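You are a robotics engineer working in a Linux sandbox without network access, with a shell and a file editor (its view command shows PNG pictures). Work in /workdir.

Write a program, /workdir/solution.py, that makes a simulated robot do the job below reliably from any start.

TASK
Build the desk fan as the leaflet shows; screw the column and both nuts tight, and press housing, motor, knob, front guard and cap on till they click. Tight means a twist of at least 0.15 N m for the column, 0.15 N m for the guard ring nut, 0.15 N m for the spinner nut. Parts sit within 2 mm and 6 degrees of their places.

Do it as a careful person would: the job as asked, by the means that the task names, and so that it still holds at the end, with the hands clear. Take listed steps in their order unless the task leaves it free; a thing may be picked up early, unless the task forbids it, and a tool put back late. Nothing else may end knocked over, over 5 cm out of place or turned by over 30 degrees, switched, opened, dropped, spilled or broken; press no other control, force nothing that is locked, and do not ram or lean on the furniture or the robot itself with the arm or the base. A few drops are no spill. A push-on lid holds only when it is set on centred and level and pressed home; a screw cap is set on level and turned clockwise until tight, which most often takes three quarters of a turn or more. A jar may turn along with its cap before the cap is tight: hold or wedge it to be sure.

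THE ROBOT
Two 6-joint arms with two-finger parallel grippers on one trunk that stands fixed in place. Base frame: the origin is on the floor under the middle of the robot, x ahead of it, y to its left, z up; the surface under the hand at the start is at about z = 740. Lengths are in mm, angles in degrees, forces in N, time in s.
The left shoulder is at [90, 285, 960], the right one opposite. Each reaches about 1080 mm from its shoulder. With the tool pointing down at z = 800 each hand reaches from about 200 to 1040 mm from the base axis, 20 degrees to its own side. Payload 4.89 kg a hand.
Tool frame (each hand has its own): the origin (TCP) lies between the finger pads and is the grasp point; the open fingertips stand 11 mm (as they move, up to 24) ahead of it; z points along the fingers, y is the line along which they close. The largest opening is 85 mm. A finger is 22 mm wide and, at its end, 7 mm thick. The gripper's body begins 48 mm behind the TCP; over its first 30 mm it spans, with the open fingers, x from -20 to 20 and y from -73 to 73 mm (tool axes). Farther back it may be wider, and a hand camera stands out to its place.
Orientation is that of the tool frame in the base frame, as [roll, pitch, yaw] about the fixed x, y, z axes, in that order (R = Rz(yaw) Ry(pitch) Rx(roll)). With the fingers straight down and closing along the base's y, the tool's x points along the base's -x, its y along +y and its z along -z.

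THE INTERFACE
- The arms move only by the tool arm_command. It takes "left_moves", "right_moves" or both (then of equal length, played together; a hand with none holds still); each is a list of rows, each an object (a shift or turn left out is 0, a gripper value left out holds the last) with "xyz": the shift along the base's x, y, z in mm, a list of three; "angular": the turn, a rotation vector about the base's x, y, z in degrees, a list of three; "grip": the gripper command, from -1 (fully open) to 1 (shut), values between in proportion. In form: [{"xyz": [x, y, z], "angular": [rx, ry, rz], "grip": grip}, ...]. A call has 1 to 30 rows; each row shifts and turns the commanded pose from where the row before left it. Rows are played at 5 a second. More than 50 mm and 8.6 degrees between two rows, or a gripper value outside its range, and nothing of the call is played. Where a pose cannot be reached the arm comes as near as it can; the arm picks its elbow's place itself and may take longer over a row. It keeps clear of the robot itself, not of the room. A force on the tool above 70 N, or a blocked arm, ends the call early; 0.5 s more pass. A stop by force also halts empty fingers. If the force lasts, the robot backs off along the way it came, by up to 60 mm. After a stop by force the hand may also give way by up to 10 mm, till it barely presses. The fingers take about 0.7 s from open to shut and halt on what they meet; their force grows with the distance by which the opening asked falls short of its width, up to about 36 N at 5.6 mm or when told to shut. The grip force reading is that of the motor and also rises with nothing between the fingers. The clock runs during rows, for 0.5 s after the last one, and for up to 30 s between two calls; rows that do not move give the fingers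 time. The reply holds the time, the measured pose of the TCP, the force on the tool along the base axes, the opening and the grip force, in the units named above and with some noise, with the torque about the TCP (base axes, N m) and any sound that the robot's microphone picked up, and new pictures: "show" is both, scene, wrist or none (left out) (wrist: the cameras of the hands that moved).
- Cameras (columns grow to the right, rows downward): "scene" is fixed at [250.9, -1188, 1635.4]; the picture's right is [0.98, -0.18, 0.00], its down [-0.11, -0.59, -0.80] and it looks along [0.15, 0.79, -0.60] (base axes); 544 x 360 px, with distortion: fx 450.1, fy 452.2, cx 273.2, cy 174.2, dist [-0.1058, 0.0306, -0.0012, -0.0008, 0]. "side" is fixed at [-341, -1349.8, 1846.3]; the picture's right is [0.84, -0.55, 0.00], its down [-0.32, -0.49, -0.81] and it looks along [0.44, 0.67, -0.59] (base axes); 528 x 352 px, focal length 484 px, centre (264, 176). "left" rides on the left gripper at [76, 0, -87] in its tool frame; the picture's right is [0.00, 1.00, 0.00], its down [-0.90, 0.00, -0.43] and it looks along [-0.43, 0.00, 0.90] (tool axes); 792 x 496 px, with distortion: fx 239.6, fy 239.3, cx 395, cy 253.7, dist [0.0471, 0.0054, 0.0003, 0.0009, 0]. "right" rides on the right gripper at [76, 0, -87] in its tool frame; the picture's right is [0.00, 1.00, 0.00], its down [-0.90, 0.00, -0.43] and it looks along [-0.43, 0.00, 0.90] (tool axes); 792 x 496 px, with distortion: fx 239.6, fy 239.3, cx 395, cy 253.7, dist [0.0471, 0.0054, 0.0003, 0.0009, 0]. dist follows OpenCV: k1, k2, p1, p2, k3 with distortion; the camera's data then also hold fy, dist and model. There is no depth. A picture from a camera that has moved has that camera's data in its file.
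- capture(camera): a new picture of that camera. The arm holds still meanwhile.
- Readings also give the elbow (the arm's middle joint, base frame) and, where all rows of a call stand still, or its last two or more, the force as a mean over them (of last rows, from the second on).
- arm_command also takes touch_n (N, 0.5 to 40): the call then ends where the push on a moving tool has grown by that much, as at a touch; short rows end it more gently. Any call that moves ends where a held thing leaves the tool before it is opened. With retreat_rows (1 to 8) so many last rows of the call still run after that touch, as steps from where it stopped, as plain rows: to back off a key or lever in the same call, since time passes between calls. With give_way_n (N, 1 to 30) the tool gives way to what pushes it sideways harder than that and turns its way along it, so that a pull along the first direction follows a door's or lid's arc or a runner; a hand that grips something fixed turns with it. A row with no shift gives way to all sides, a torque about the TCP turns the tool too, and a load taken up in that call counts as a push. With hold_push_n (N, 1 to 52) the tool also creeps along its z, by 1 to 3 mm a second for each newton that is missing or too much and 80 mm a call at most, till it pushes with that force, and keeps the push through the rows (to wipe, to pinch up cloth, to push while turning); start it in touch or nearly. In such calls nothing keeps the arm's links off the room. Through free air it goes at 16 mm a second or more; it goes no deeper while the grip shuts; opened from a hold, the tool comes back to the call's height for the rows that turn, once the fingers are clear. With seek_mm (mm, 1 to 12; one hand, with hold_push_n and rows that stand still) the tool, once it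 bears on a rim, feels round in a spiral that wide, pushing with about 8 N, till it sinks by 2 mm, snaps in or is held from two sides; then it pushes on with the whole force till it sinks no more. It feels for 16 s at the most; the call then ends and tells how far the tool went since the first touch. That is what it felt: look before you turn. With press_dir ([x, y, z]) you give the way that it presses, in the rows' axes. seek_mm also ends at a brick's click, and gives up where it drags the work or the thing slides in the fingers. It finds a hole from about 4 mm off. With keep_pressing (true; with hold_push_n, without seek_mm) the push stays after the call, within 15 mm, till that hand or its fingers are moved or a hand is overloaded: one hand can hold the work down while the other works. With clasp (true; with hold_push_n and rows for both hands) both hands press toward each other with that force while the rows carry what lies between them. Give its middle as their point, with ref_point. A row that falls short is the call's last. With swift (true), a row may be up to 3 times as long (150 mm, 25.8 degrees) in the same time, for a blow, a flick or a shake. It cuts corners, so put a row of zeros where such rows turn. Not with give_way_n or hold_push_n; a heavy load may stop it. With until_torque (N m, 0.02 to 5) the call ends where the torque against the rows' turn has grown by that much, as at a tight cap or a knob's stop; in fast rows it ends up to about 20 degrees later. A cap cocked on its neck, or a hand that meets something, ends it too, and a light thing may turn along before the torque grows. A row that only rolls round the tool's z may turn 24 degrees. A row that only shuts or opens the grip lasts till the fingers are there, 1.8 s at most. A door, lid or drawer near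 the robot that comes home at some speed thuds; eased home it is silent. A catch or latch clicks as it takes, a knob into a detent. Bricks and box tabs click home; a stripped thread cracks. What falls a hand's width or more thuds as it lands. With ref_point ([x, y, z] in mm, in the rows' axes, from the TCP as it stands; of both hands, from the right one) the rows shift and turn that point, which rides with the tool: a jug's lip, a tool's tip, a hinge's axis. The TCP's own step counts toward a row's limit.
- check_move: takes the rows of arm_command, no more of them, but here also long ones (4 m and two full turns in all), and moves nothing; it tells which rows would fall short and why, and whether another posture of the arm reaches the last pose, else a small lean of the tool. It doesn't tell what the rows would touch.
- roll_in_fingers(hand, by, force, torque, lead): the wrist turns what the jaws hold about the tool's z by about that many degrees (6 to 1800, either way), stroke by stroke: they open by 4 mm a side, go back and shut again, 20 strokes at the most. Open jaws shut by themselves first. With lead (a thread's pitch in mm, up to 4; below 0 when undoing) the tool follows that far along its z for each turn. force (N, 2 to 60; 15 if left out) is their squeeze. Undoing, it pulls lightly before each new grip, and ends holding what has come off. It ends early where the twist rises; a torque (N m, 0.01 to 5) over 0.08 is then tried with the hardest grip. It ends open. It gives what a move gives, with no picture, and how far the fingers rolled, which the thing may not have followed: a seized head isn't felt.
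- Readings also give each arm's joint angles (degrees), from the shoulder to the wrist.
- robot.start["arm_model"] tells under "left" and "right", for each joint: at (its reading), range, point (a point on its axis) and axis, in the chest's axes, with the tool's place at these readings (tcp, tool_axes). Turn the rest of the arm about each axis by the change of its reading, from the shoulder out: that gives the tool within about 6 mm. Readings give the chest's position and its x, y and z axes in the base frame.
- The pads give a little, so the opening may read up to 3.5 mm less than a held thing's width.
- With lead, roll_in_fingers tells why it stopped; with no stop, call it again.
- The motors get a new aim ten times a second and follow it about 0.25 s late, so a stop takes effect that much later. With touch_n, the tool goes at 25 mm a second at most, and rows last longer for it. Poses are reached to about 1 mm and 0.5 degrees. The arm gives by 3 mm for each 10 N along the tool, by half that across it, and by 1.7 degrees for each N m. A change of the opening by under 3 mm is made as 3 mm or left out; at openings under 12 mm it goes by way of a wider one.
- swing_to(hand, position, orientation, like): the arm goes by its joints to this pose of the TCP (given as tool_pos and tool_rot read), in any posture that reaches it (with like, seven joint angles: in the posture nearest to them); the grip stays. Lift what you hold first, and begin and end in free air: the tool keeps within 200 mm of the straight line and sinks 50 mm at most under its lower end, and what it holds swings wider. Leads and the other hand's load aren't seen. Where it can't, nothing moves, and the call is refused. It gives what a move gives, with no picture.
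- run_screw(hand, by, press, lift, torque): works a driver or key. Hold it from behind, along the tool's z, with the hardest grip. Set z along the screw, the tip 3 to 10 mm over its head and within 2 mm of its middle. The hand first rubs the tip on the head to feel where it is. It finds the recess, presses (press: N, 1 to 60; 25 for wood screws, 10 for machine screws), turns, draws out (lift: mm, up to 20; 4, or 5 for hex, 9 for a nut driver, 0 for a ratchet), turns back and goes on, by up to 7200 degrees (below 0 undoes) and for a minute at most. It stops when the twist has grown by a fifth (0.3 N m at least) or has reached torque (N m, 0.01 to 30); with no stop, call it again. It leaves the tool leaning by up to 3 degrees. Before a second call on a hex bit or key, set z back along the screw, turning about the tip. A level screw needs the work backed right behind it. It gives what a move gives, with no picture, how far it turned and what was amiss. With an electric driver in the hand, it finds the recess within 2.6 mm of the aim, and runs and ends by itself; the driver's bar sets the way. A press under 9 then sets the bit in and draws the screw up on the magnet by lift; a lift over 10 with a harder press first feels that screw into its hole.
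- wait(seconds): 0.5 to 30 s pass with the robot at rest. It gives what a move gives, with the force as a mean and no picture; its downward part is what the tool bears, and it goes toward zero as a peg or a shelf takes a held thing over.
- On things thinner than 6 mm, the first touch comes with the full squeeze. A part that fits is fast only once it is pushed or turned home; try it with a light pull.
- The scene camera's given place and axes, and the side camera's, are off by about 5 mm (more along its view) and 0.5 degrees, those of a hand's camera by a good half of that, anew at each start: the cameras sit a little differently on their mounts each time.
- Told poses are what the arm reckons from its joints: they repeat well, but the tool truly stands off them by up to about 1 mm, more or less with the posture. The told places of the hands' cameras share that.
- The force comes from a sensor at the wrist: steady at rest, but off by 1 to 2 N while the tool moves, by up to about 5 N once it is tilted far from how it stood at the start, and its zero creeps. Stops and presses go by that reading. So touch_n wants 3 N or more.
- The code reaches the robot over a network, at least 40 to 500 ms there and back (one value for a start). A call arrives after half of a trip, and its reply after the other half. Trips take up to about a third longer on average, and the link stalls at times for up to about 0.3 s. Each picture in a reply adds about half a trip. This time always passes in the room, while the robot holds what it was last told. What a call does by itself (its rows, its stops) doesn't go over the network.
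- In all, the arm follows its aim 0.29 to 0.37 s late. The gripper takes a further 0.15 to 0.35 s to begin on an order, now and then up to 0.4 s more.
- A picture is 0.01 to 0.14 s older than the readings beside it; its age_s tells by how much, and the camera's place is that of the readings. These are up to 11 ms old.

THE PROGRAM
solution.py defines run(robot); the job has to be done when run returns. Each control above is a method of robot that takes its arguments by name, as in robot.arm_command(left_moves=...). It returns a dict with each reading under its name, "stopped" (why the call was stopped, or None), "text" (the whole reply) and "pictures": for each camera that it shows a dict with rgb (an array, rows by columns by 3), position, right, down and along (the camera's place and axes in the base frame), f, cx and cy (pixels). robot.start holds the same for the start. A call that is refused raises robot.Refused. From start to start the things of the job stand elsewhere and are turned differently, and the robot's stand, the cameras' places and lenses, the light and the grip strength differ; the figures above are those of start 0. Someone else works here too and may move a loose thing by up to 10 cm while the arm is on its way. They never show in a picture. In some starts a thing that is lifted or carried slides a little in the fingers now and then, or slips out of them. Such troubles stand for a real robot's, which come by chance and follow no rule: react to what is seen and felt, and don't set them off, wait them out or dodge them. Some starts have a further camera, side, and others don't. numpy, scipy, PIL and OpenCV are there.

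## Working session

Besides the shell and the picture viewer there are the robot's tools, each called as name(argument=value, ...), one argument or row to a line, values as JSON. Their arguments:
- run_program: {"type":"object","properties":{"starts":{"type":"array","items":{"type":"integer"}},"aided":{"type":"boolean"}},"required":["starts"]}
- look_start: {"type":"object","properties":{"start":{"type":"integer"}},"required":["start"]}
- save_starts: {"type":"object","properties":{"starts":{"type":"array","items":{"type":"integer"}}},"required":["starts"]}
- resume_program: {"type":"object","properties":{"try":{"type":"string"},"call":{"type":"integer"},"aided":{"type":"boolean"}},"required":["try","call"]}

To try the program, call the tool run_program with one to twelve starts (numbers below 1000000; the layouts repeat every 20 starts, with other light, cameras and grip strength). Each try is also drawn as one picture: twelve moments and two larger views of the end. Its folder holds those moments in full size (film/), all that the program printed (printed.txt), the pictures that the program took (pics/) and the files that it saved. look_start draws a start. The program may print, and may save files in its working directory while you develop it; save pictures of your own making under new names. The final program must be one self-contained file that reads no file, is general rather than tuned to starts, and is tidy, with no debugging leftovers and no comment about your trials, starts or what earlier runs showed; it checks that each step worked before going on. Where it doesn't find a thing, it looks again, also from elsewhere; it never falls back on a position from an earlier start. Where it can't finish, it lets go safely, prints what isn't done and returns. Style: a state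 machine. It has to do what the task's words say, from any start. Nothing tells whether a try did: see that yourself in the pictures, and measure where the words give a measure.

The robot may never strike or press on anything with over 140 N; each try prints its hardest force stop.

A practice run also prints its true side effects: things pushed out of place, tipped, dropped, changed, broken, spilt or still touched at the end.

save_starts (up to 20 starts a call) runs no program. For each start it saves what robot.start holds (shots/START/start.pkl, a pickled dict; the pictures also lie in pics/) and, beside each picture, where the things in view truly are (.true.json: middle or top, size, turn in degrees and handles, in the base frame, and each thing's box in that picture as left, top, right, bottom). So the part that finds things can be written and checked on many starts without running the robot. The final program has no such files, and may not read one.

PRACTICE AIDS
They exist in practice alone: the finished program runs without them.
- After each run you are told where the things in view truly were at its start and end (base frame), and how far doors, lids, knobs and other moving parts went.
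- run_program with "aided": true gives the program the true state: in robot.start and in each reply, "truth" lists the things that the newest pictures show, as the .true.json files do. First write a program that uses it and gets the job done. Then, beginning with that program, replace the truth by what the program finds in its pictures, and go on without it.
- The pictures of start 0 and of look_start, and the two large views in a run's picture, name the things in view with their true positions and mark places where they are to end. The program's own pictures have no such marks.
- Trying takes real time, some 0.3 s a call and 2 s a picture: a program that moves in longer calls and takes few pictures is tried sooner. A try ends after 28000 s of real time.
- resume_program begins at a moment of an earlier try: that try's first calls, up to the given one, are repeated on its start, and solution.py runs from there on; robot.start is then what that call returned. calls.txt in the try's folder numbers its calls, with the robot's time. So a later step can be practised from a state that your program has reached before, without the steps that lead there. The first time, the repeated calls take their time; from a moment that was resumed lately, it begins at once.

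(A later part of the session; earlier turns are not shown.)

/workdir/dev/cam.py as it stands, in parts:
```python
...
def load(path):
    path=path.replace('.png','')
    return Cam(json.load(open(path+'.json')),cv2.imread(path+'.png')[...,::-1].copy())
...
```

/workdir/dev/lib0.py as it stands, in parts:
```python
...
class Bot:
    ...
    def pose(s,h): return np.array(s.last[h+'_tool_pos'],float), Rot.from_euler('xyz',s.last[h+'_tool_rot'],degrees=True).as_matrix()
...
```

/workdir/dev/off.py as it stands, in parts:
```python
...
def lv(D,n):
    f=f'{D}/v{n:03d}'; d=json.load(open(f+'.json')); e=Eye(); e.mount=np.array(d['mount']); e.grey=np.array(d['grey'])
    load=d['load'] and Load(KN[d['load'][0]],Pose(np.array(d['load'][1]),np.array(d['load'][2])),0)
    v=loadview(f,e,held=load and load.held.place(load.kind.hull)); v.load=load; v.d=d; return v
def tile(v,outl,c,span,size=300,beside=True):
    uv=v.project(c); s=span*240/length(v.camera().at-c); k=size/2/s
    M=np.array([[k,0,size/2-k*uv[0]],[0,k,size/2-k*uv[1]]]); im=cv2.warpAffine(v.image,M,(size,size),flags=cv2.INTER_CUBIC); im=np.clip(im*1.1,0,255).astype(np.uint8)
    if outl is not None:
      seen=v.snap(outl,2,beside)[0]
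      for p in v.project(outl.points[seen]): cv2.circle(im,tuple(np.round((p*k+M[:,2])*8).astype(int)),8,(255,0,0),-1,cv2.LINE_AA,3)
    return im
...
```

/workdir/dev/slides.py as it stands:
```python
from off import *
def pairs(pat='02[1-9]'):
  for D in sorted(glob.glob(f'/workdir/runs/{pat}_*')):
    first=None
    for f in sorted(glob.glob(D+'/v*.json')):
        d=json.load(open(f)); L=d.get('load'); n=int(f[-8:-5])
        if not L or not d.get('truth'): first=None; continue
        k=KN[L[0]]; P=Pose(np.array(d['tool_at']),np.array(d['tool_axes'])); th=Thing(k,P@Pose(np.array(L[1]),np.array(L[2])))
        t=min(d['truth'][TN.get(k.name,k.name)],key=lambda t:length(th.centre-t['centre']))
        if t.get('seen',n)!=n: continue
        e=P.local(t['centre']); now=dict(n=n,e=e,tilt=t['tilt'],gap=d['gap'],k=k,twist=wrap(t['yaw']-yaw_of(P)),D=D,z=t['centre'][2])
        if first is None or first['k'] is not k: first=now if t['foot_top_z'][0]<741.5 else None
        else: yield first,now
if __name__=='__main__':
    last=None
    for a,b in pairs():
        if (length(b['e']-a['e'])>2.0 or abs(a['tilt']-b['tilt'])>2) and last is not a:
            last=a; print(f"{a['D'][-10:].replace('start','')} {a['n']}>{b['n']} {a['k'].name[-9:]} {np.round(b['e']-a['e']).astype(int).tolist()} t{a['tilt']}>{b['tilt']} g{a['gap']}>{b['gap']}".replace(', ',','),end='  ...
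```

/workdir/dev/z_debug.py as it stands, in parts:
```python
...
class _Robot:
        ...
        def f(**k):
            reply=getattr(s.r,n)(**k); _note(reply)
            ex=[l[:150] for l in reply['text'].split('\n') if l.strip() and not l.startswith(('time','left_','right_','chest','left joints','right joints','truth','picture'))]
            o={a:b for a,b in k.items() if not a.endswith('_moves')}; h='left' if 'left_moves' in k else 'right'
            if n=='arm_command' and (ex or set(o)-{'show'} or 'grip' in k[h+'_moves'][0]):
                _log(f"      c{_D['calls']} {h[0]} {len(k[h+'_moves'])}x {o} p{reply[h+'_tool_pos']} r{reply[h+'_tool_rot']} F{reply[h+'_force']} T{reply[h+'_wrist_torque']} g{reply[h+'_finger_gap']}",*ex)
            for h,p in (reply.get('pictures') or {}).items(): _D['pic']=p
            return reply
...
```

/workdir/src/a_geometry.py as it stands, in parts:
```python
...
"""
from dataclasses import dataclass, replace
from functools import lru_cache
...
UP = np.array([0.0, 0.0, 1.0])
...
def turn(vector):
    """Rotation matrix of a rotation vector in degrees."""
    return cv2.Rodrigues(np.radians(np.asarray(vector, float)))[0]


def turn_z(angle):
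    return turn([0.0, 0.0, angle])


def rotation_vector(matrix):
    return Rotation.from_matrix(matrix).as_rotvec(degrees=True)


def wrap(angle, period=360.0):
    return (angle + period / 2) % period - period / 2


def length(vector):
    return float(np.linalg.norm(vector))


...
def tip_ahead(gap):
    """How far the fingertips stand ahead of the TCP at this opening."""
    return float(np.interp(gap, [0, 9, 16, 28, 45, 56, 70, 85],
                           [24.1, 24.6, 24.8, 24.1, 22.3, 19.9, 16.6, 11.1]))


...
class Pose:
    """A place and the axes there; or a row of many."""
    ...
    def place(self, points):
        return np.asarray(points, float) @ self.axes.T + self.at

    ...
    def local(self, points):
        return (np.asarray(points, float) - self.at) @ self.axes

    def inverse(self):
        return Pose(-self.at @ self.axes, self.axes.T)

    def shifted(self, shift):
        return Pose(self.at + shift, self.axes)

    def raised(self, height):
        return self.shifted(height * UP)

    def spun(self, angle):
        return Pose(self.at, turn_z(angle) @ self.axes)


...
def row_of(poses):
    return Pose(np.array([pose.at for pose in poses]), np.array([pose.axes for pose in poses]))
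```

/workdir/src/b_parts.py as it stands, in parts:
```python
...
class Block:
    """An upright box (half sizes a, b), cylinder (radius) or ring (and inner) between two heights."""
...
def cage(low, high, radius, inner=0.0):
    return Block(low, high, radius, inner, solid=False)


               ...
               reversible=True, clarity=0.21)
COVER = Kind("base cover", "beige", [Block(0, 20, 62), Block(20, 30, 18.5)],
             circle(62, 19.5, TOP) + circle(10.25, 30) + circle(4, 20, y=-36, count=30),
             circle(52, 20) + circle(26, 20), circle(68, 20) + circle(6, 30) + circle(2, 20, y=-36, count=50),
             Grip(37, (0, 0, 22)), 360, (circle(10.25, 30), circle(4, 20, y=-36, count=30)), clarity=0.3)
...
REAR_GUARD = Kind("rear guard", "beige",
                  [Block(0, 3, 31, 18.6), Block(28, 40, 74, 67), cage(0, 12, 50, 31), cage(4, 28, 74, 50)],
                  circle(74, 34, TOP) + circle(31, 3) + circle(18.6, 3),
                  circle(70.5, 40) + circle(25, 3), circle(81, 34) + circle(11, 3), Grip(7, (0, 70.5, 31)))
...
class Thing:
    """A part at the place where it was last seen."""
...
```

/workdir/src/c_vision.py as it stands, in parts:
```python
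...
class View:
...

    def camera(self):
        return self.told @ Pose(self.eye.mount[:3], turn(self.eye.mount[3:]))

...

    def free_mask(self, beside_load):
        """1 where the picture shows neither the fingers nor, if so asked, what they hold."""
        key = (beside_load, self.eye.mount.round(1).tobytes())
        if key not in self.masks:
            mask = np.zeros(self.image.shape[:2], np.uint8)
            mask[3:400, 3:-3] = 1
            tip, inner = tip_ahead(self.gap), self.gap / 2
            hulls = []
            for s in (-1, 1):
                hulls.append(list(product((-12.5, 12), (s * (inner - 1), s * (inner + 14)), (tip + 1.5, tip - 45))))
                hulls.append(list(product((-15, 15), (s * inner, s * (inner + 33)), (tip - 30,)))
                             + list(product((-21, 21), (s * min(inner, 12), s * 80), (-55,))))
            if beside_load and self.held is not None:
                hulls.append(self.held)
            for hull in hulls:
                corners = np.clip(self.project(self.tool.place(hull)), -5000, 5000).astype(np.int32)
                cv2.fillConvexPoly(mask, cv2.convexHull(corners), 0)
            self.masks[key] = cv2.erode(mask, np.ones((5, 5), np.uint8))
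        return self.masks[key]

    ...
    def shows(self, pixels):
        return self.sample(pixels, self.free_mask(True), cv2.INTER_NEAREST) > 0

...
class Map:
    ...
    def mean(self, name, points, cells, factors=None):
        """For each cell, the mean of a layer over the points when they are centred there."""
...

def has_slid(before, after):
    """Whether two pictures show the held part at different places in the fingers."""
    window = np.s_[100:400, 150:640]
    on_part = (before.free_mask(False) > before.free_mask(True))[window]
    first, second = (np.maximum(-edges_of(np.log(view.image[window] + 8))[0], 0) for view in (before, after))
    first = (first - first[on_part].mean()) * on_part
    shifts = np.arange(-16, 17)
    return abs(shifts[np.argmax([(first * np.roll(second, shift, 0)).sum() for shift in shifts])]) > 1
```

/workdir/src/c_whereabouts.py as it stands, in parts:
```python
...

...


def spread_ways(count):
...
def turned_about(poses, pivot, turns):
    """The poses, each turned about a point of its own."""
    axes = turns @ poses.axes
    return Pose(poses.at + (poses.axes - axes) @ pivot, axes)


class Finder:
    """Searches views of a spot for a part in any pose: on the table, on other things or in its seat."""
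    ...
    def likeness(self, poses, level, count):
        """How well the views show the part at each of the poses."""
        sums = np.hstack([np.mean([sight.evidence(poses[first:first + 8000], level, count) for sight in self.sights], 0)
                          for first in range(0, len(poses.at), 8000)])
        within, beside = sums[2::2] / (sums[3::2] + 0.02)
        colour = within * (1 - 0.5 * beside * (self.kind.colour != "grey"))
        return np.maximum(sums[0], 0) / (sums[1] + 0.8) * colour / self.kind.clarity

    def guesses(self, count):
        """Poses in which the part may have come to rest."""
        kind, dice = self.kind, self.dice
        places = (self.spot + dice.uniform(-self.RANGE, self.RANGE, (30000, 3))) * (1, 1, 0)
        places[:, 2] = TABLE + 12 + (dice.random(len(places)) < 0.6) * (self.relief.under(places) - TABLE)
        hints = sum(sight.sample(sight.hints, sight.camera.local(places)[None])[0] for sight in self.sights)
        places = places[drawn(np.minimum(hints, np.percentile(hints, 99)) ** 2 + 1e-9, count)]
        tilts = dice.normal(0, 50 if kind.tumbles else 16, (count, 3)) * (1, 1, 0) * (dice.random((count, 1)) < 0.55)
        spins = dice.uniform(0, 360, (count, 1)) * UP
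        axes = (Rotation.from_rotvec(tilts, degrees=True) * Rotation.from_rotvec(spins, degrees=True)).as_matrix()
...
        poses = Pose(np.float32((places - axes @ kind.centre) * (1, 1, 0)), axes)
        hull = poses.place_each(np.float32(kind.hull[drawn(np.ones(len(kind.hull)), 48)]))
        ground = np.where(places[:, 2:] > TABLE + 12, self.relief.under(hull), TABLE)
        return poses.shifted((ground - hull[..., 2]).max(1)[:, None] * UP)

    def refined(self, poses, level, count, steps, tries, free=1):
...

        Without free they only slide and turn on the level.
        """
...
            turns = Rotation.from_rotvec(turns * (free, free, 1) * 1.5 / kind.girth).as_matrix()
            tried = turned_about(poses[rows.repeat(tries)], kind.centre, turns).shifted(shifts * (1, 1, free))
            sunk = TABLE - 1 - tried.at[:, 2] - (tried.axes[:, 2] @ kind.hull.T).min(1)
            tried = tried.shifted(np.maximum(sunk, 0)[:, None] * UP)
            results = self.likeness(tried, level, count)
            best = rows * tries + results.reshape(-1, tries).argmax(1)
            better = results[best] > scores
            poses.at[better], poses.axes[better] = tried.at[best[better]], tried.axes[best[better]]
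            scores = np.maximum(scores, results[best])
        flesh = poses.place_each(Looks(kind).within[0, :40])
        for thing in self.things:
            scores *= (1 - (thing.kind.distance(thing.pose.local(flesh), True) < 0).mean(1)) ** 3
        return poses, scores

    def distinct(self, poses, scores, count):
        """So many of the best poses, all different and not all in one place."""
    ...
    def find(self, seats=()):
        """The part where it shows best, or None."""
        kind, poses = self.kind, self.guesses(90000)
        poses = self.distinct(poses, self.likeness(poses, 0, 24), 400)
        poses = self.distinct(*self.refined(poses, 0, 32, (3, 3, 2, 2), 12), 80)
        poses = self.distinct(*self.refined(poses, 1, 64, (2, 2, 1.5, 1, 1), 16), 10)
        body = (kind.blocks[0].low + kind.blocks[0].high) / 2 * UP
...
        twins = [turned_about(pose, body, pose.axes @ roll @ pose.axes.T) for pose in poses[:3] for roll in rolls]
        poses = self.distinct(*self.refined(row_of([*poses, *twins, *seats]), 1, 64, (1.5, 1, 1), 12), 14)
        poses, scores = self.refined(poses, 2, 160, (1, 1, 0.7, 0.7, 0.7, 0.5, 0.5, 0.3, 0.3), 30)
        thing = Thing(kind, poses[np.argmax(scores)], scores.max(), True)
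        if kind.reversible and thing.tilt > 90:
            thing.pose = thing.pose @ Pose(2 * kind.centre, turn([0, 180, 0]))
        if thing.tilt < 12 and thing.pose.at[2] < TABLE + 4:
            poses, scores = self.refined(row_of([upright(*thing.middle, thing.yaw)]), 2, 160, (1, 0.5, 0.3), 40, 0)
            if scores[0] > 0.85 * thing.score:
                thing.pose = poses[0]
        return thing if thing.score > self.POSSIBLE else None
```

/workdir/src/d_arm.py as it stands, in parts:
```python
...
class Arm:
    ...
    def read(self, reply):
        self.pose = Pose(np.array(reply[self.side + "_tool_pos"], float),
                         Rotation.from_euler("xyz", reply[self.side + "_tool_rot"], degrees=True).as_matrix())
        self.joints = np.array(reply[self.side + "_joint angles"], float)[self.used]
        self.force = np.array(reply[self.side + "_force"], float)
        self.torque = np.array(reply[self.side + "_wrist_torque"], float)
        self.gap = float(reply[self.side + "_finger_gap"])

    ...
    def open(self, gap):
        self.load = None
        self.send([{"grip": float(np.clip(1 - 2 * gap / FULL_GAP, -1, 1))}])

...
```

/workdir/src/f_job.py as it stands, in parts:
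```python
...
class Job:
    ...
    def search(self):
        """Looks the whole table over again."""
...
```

```bash
cd /workdir; cat > dev/ed.py <<'E'
class F:
    def __init__(s,p): s.p='/workdir/'+p; s.s=open(s.p).read()
    def rep(s,a,b):
        assert s.s.count(a)==1,(s.s.count(a),a); s.s=s.s.replace(a,b); return s
    def between(s,a,b,new):
        i=s.s.index(a); j=s.s.index(b,i) if b else len(s.s); s.s=s.s[:i]+new+s.s[j:]; return s
    def __enter__(s): return s
    def __exit__(s,t,*a):
        if t is None: open(s.p,'w').write(s.s)
E
cd dev; python3 - <<'E'
from ed import F
with F('src/c_whereabouts.py') as f:
    f.between('    def refined(','            sunk =','''    def refined(self, poses, level, count, steps, tries, free=(1, 1, 1, 1, 1, 1), pivot=None):
        """The poses, each moved by chance steps to where the part shows best, and their scores.

        free tells which shifts and turns are tried; the turns are about its centre or a pivot of its own.
        """
        kind, scores, rows = self.kind, self.likeness(poses, level, count), np.arange(len(poses.at))
        for step in steps:
            shape = (2, len(rows) * tries)
            shifts, turns = step * self.dice.normal(size=(*shape, 3)) * (self.dice.random((*shape, 1)) < 0.7)
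            turns = Rotation.from_rotvec(turns * free[3:] * 1.5 / kind.girth).as_matrix()
            tried = turned_about(poses[rows.repeat(tries)], kind.centre if pivot is None else pivot, turns)
            tried = tried.shifted(shifts * free[:3])
''')
    f.rep("(1, 0.5, 0.3), 40, 0)","(1, 0.5, 0.3), 40,\n                                         (1, 1, 0, 0, 0, 1))")
    f.rep("        axes = np.float32(axes @ CUBE_TURNS[dice.integers(0, len(CUBE_TURNS), count)] if kind.tumbles else axes)\n","        axes = np.float32(axes @ dice.choice(CUBE_TURNS if kind.tumbles else [np.eye(3), np.eye(3), FLIP], count))\n")
    f.rep('CUBE_TURNS = Rotation.create_group("O").as_matrix()\n','CUBE_TURNS = Rotation.create_group("O").as_matrix()\nFLIP = turn([0, 180, 0])\n')
    f.rep("Pose(2 * kind.centre, turn([0, 180, 0]))","Pose(2 * kind.centre, FLIP)")
    f.rep("rolls = CUBE_TURNS if kind.tumbles else [turn_z(angle) for angle in range(0, 360, 8)]","rolls = CUBE_TURNS if kind.tumbles else [FLIP, *map(turn_z, range(0, 360, 8))]")
    f.s=f.s.rstrip()+'''


def hold_seen(view, kind, held):
    """The part in the fingers, in the tool's frame, near where it is taken to be."""
    expected = view.tool @ held
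    finder = Finder([view.with_load()], kind, expected.place(kind.centre), None, [])
    twists = range(-12, 13, 4) if kind is COVER else (0,)
    poses = row_of([expected.raised(-slide).spun(twist) for slide in np.arange(-2, 11, 1.5) for twist in twists])
    turns = (0, 0, 0) if kind.tumbles else (1, 1, kind in (COVER, REAR_GUARD))
    free, pinch = np.r_[0, 0, 1, turns], held.local(tip_ahead(view.gap) * UP - 4 * UP)
    poses = finder.distinct(*finder.refined(poses, 1, 80, (1, 1, 0.7), 8, free, pinch), 5)
    poses, scores = finder.refined(poses, 2, 160, (1, 0.7, 0.5, 0.5, 0.3, 0.3, 0.2, 0.2), 20, free, pinch)
    return Thing(kind, view.tool.inverse() @ poses[np.argmax(scores)], scores.max())


'''
with F('src/c_vision.py') as f:
    f.rep('''    def camera(self):''','''    def with_load(self):
        """The same view, with the held part not blanked out."""
        view = copy(self)
        view.held, view.masks = None, {}
        return view

    def camera(self):''')
    f.rep('''    def free_mask(self, beside_load):
        """1 where the picture shows neither the fingers nor, if so asked, what they hold."""
        key = (beside_load, self.eye.mount.round(1).tobytes())''','''    def free_mask(self):
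        """1 where the picture shows neither the fingers nor what they hold."""
        key = self.eye.mount.round(1).tobytes()''')
    f.rep("if beside_load and self.held is not None","if self.held is not None").rep("self.free_mask(True), cv2","self.free_mask(), cv2")
    f.between("def has_slid",None,"")
with F('src/a_geometry.py') as f: f.rep("from dataclasses","from copy import copy\nfrom dataclasses")
with F('src/b_parts.py') as f: f.rep("Block(28, 40, 74, 67), cage(0, 12, 50, 31), cage(4, 28, 74, 50)]","Block(30, 40, 74, 70.5), cage(0, 12, 50, 31), cage(4, 29, 74, 50)]")
E
sed -i 's/seen=v.snap(outl,2,beside)\[0\]/seen=v.snap(outl,2)[0]/' off.py
cat > hs.py <<'E'
from slides import *
import multiprocessing as mp
cv2.setNumThreads(1)
def one(p):
    a,b=p; va,vb=lv(a['D'],a['n']),lv(b['D'],b['n']); k=a['k']; H=va.load.held; t0=time.process_time()
    A,B=hold_seen(va,k,H),hold_seen(vb,k,H); N=B.pose@A.pose.inverse()@H
    d=N.place(k.centre)-H.place(k.centre); tw=rotation_vector(H.axes.T@N.axes)
    return k.name,a['D'][-10:]+f":{a['n']}>{b['n']}",d,b['e']-a['e'],N.at-H.at,tw,wrap(b['twist']-a['twist']),A.score,B.score,(A.pose.at-H.at)[2],time.process_time()-t0
if __name__=='__main__':
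    P=sorted([p for p in pairs(sys.argv[1]) if __import__('re').search(sys.argv[2],p[0]['k'].name)],key=lambda p:p[0]['k'].name); R=mp.Pool(2).map(one,P,8); r1=lambda x:str(np.round(x,1).tolist()).replace(' ','')
    for k in sorted({r[0] for r in R}):
        Q=[r for r in R if r[0]==k]; dz=np.array([r[2][2]-r[3][2] for r in Q])
        print(k[-9:],len(Q),'dz err',r1([dz.mean(),dz.std(),abs(dz).max()]),'foot',r1(max(length(r[4][:2]) for r in Q)),'tilt',r1(max(length(r[5][:2]) for r in Q)),'z0',r1(np.percentile([r[9] for r in Q],(0,100))),'score %.2f ratio %.2f'%(min(r[7] for r in Q),min(r[8]/r[7] for r in Q)),'cpu',r1(np.median([r[10] for r in Q])))
        for r in Q:
            if abs(r[2][2])>1.5 or abs(r[3][2])>2.2 or length(r[4][:2])>1.5 or (k=='base cover' and max(abs(r[5][2]),abs(r[6]))>1.5): print('    ',r[1].replace('start',''),'d',r1(r[2]),'true',r1(r[3]),'foot',r1(r[4]),'rot',r1(r[5]),r1(r[6]),'%.2f %.2f'%r[7:9])
E
export OMP_NUM_THREADS=1 OPENBLAS_NUM_THREADS=1; python3 hs.py '02[25]' .
```

```text
st weight 29 dz err [0.1,1.1,2.5] foot 0.0 tilt 0.0 z0 [-0.9,1.0] score 0.62 ratio 0.69 cpu 0.1
     022_2:27>28 d [-0.0,-0.0,3.4] true [0.6,0.6,1.3] foot [-0.0,-0.0,3.4] rot [0.0,0.0,0.0] 0.3 0.69 0.59
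     022_7:27>28 d [0.0,0.0,-1.8] true [1.0,-0.5,0.2] foot [0.0,0.0,-1.8] rot [-0.0,0.0,-0.0] -0.6 0.65 0.77
     022_7:30>31 d [0.0,-0.0,1.6] true [-1.1,0.0,-0.2] foot [0.0,-0.0,1.6] rot [0.0,0.0,-0.0] 0.0 0.71 0.59
     025_0:27>28 d [0.0,0.0,-1.6] true [1.6,0.7,0.0] foot [0.0,0.0,-1.6] rot [-0.0,0.0,0.0] 0.1 0.76 0.76
     025_1:27>28 d [-0.0,-0.0,-1.6] true [0.7,0.1,-0.4] foot [-0.0,-0.0,-1.6] rot [0.0,-0.0,0.0] -0.3 0.75 0.66
ase cover 33 dz err [0.3,0.6,1.5] foot 1.4 tilt 3.2 z0 [-0.4,1.0] score 0.63 ratio 0.57 cpu 0.1
     022_8:44>47 d [-0.1,0.0,0.4] true [0.0,0.3,0.5] foot [-0.2,0.1,0.4] rot [-0.3,-0.3,0.0] -3.0 0.89 0.70
     025_0:71>72 d [-0.1,-0.3,1.7] true [0.4,-2.0,0.5] foot [-0.3,-0.7,1.7] rot [-1.3,-1.1,0.0] -0.1 0.78 0.54
     025_3:67>68 d [-0.0,-0.3,0.9] true [0.3,0.1,0.3] foot [-0.1,-0.8,0.9] rot [0.2,1.8,0.0] 6.8 0.85 0.48
     025_3:67>69 d [-0.1,-0.2,1.2] true [1.1,0.7,0.2] foot [-0.2,-0.5,1.2] rot [-0.2,1.2,-0.0] 7.0 0.85 0.48
     025_3:67>70 d [-0.0,-0.2,0.7] true [0.3,0.3,0.2] foot [-0.0,-0.4,0.7] rot [0.1,0.8,-0.0] 6.6 0.85 0.50
tery pack 14 dz err [-0.3,3.4,6.9] foot 0.0 tilt 0.0 z0 [-3.9,1.0] score 0.53 ratio 0.76 cpu 0.1
     022_3:77>78 d [0.0,0.0,4.6] true [-0.2,-0.3,0.2] foot [0.0,0.0,4.6] rot [0.0,0.0,-0.0] -0.0 0.75 0.83
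     022_5:41>42 d [-0.0,0.0,-7.1] true [0.2,-0.4,-0.2] foot [-0.0,0.0,-7.1] rot [0.0,0.0,0.0] -0.0 0.59 0.69
     022_7:43>44 d [0.0,0.0,4.3] true [0.1,0.3,0.1] foot [0.0,0.0,4.3] rot [0.0,0.0,-0.0] -0.3 0.68 0.54
     022_8:40>41 d [-0.0,-0.0,-2.8] true [-0.4,0.4,0.0] foot [-0.0,-0.0,-2.8] rot [0.0,0.0,-0.0] -0.4 0.65 0.66
     025_0:67>68 d [-0.0,-0.0,-4.9] true [-1.1,1.6,0.8] foot [-0.0,-0.0,-4.9] rot [-0.0,-0.0,-0.0] -0.1 0.53 0.63
     025_2:39>40 d [-0.0,0.0,2.0] true [-0.1,0.5,1.1] foot [-0.0,0.0,2.0] rot [0.0,0.0,-0.0] -0.3 0.76 0.58
     025_3:63>64 d [-0.0,0.0,4.5] true [-0.4,-0.3,-0.4] foot [-0.0,0.0,4.5] rot [0.0,-0.0,0.0] 0.0 0.77 0.74
     025_4:39>40 d [-0.0,0.0,-2.4] true [1.0,0.3,-0.5] foot [-0.0,0.0,-2.4] rot [-0.0,-0.0,0.0] -0.6 0.60 0.57
     025_9:48>49 d [0.0,0.0,3.1] true [-0.2,-0.3,0.5] foot [0.0,0.0,3.1] rot [0.0,0.0,-0.0] -0.7 0.68 0.85
column 12 dz err [-0.9,1.8,3.6] foot 0.0 tilt 0.0 z0 [-1.8,1.0] score 0.41 ratio 0.83 cpu 0.1
     022_3:147>148 d [-0.0,-0.0,2.7] true [0.2,-0.1,5.2] foot [-0.0,-0.0,2.7] rot [-0.0,-0.0,0.0] 0.5 0.42 0.41
     022_6:64>65 d [0.0,0.0,-2.6] true [-0.1,-0.7,-0.1] foot [0.0,0.0,-2.6] rot [0.0,0.0,0.0] -0.9 0.64 0.53
     022_7:61>62 d [0.0,-0.0,-1.8] true [0.4,-0.4,0.6] foot [0.0,-0.0,-1.8] rot [0.0,-0.0,0.0] 0.1 0.73 0.61
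     022_8:54>55 d [-0.0,-0.0,-2.4] true [-0.5,0.6,0.2] foot [-0.0,-0.0,-2.4] rot [-0.0,-0.0,-0.0] -0.0 0.59 0.55
     025_4:78>79 d [-0.0,0.0,2.2] true [0.2,0.8,4.3] foot [-0.0,0.0,2.2] rot [0.0,-0.0,-0.0] -1.0 0.55 0.50
     025_4:87>88 d [-0.0,-0.0,3.6] true [0.9,-0.2,0.0] foot [-0.0,-0.0,3.6] rot [0.0,-0.0,-0.0] 0.5 0.53 0.48
ont guard 26 dz err [0.8,1.3,3.2] foot 2.1 tilt 2.3 z0 [-2.5,2.5] score 0.63 ratio 0.78 cpu 0.1
     022_8:87>88 d [-0.2,0.8,3.3] true [-0.4,-0.6,0.1] foot [-0.4,1.6,3.2] rot [-0.9,1.5,0.0] -0.5 0.77 0.76
     022_8:87>89 d [-0.2,0.7,2.9] true [0.1,-0.0,-0.0] foot [-0.4,1.4,2.8] rot [-0.7,1.4,-0.0] -0.5 0.77 0.66
     025_0:160>162 d [-0.5,0.4,2.7] true [-0.8,-0.4,0.6] foot [-1.1,0.9,2.7] rot [1.0,-1.3,-0.0] -0.0 0.70 0.57
     025_1:122>123 d [-0.7,0.7,3.0] true [-0.7,-0.1,0.3] foot [-1.4,1.5,3.0] rot [-2.2,-0.7,-0.0] 0.1 0.70 0.61
     025_1:122>125 d [-0.3,-0.2,3.7] true [-0.7,0.2,1.0] foot [-0.7,-0.5,3.7] rot [-0.4,0.9,-0.0] -2.0 0.70 0.69
     025_9:123>124 d [0.3,0.1,6.3] true [0.1,-0.6,7.2] foot [0.7,0.2,6.3] rot [-0.5,-0.6,-0.0] 2.9 0.68 0.69
     025_9:123>125 d [0.2,0.1,8.4] true [0.7,0.2,7.0] foot [0.3,0.1,8.4] rot [-0.2,-0.2,-0.0] 2.9 0.68 0.59
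     025_9:123>126 d [0.4,0.0,5.1] true [0.4,0.3,6.6] foot [0.8,0.1,5.1] rot [-0.6,-0.8,-0.0] 2.4 0.68 0.71
     025_9:123>127 d [0.2,-0.6,10.3] true [0.3,-0.0,7.2] foot [0.3,-1.2,10.3] rot [1.1,-1.0,-0.0] 2.4 0.68 0.75
     025_9:123>128 d [0.4,0.1,5.7] true [-0.3,0.2,7.4] foot [0.8,0.1,5.7] rot [-0.6,-0.7,0.0] 2.3 0.68 0.78
 ring nut 11 dz err [-1.0,0.8,2.9] foot 0.0 tilt 0.0 z0 [-0.4,0.6] score 0.77 ratio 0.53 cpu 0.1
     025_4:198>200 d [0.0,-0.0,-1.9] true [-0.6,0.1,1.0] foot [0.0,-0.0,-1.9] rot [-0.0,0.0,0.0] -0.3 0.85 0.68
hub cap 6 dz err [0.6,0.7,1.6] foot 0.0 tilt 0.0 z0 [0.7,1.0] score 0.59 ratio 0.38 cpu 0.1
motor 11 dz err [0.2,0.9,1.7] foot 0.0 tilt 0.0 z0 [-1.4,0.3] score 0.56 ratio 0.61 cpu 0.1
     022_7:85>86 d [0.0,-0.0,-1.7] true [-0.7,0.3,0.0] foot [0.0,-0.0,-1.7] rot [0.0,0.0,0.0] 0.0 0.77 0.64
     022_8:63>64 d [-0.0,0.0,1.6] true [0.1,-0.1,0.3] foot [-0.0,0.0,1.6] rot [-0.0,-0.0,0.0] -0.6 0.59 0.53
     025_1:77>79 d [-0.0,-0.0,1.6] true [-0.3,-0.1,-0.0] foot [-0.0,-0.0,1.6] rot [0.0,0.0,0.0] 0.4 0.81 0.50
r housing 10 dz err [-0.3,0.8,1.6] foot 0.0 tilt 0.0 z0 [0.6,2.5] score 0.57 ratio 0.45 cpu 0.1
propeller 9 dz err [-0.1,0.6,1.3] foot 2.5 tilt 7.7 z0 [0.6,1.0] score 0.59 ratio 0.90 cpu 0.1
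     022_6:104>105 d [-0.2,0.8,0.6] true [-0.9,-0.5,-0.1] foot [-0.6,1.9,0.5] rot [-4.6,2.8,-0.0] 0.0 0.59 0.76
     025_0:149>151 d [0.5,0.6,0.6] true [-0.1,-0.4,0.7] foot [1.5,1.7,0.5] rot [-6.4,-3.1,-0.1] 0.0 0.63 0.68
     025_9:115>116 d [-0.5,0.7,-1.1] true [-0.6,0.2,0.2] foot [-1.5,2.0,-1.2] rot [-4.8,6.1,-0.3] -0.3 0.60 0.86
ear guard 33 dz err [1.3,1.2,4.2] foot 4.2 tilt 7.6 z0 [-2.9,2.5] score 0.51 ratio 0.72 cpu 0.1
     022_6:93>94 d [-0.2,-0.5,0.5] true [0.7,-0.7,-0.5] foot [-0.6,-1.7,0.4] rot [-3.3,-1.1,-0.0] -0.4 0.62 0.53
     022_6:93>95 d [-0.3,-0.5,0.5] true [0.6,-0.8,-0.1] foot [-1.0,-1.5,0.5] rot [-2.8,-1.9,-0.0] -0.4 0.62 0.60
     022_7:93>96 d [-0.1,-0.7,0.0] true [0.6,-0.1,-0.0] foot [-0.3,-1.6,0.0] rot [-2.4,-0.5,-0.0] 0.2 0.55 0.46
     022_8:68>71 d [-0.7,-1.0,2.2] true [-0.0,0.3,-0.2] foot [-1.7,-2.4,2.1] rot [-4.2,-2.8,0.0] -0.1 0.62 0.53
     025_1:90>92 d [-0.3,-0.3,1.8] true [-0.6,0.2,-0.5] foot [-0.8,-0.7,1.8] rot [0.6,-1.6,0.0] -0.6 0.55 0.74
     025_1:90>93 d [-0.4,-0.1,1.6] true [-0.3,0.4,-0.6] foot [-1.0,-0.3,1.6] rot [1.2,-1.3,-0.0] -0.1 0.55 0.57
     025_2:77>78 d [-0.4,-0.4,2.9] true [0.4,-0.2,-0.0] foot [-1.1,-1.3,2.9] rot [-2.3,-2.0,0.0] -0.1 0.70 0.60
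     025_2:77>79 d [-0.3,-0.2,1.5] true [0.8,-0.5,-1.0] foot [-0.8,-0.5,1.5] rot [-0.9,-1.4,-0.0] -0.6 0.70 0.71
     025_2:77>80 d [-0.3,-0.5,0.6] true [0.7,-0.2,-1.5] foot [-0.8,-1.4,0.6] rot [-2.6,-1.6,-0.0] -0.1 0.70 0.59
     025_3:115>116 d [-0.3,-0.6,2.0] true [-0.5,0.3,-0.1] foot [-0.8,-1.8,1.9] rot [-3.5,-1.4,0.1] -0.1 0.51 0.53
     025_3:124>126 d [-0.3,0.6,1.1] true [0.7,0.3,0.5] foot [-0.7,1.5,1.0] rot [-2.7,-0.9,0.0] 0.3 0.55 0.52
     025_4:101>102 d [-0.3,-0.3,1.7] true [0.3,0.3,1.1] foot [-0.5,-0.6,1.7] rot [-0.9,-0.6,-0.1] 0.6 0.69 0.60
     025_4:101>103 d [-0.3,-0.0,3.0] true [0.7,0.0,1.7] foot [-0.8,-0.1,3.0] rot [-0.1,-1.3,-0.0] 0.1 0.69 0.59
     025_4:101>104 d [-0.4,0.0,3.8] true [0.6,-0.3,2.1] foot [-1.0,0.1,3.8] rot [0.2,-1.5,-0.1] 0.1 0.69 0.61
     025_4:112>113 d [0.1,0.1,5.2] true [0.9,1.4,2.6] foot [0.3,0.3,5.2] rot [-0.2,-0.6,-0.0] 0.7 0.73 0.63
     025_4:129>130 d [-1.1,0.8,4.0] true [-0.1,-0.4,-0.2] foot [-2.4,2.1,3.9] rot [-5.3,0.1,-0.2] -0.3 0.59 0.56
     025_4:129>131 d [-0.6,0.7,2.8] true [-0.2,0.0,-0.5] foot [-1.4,1.8,2.7] rot [-3.9,-0.7,-0.1] -0.3 0.59 0.67
     025_4:129>132 d [-0.7,0.8,3.1] true [0.5,-0.7,-0.7] foot [-1.7,2.0,3.1] rot [-4.5,-0.4,-0.0] 0.2 0.59 0.58
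     025_4:129>133 d [-1.2,1.0,-5.6] true [-1.2,-1.1,-5.9] foot [-3.0,2.9,-5.7] rot [-7.6,-0.1,-0.1] -1.3 0.59 0.60
peed knob 15 dz err [-0.6,1.0,2.1] foot 0.0 tilt 0.0 z0 [0.4,1.0] score 0.28 ratio 0.53 cpu 0.1
     022_5:55>56 d [-0.0,0.0,1.6] true [0.1,-0.1,1.0] foot [-0.0,0.0,1.6] rot [-0.0,-0.0,-0.0] 0.5 0.64 0.34
     025_3:74>76 d [-0.0,-0.0,-1.7] true [0.2,-0.3,0.3] foot [-0.0,-0.0,-1.7] rot [0.0,0.0,-0.0] 0.4 0.58 0.50
     025_3:74>77 d [-0.0,-0.0,-1.8] true [0.1,-0.3,0.3] foot [-0.0,-0.0,-1.8] rot [0.0,0.0,-0.0] -0.6 0.58 0.38
ed switch 12 dz err [-1.1,1.3,3.4] foot 0.0 tilt 0.0 z0 [-1.5,1.0] score 0.39 ratio 0.73 cpu 0.1
     022_3:73>74 d [0.0,-0.0,-1.7] true [0.2,0.4,0.2] foot [0.0,-0.0,-1.7] rot [0.0,0.0,-0.0] -0.3 0.39 0.39
     025_2:35>36 d [0.0,-0.0,-2.8] true [-0.3,-0.6,0.3] foot [0.0,-0.0,-2.8] rot [-0.0,0.0,-0.0] -0.3 0.57 0.41
     025_4:35>36 d [-0.0,0.0,-3.0] true [-0.3,-0.2,0.4] foot [-0.0,0.0,-3.0] rot [-0.0,-0.0,-0.0] 0.5 0.45 0.64
     025_9:44>45 d [-0.0,0.0,-1.6] true [-0.3,-0.6,0.2] foot [-0.0,0.0,-1.6] rot [0.0,0.0,0.0] 0.1 0.48 0.52
inner nut 8 dz err [1.0,0.7,1.9] foot 0.0 tilt 0.0 z0 [-0.9,2.5] score 0.17 ratio 0.58 cpu 0.1
     025_3:139>140 d [-0.0,0.0,1.8] true [-0.1,-0.3,-0.1] foot [-0.0,0.0,1.8] rot [0.0,0.0,0.0] -0.0 0.29 0.28
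```

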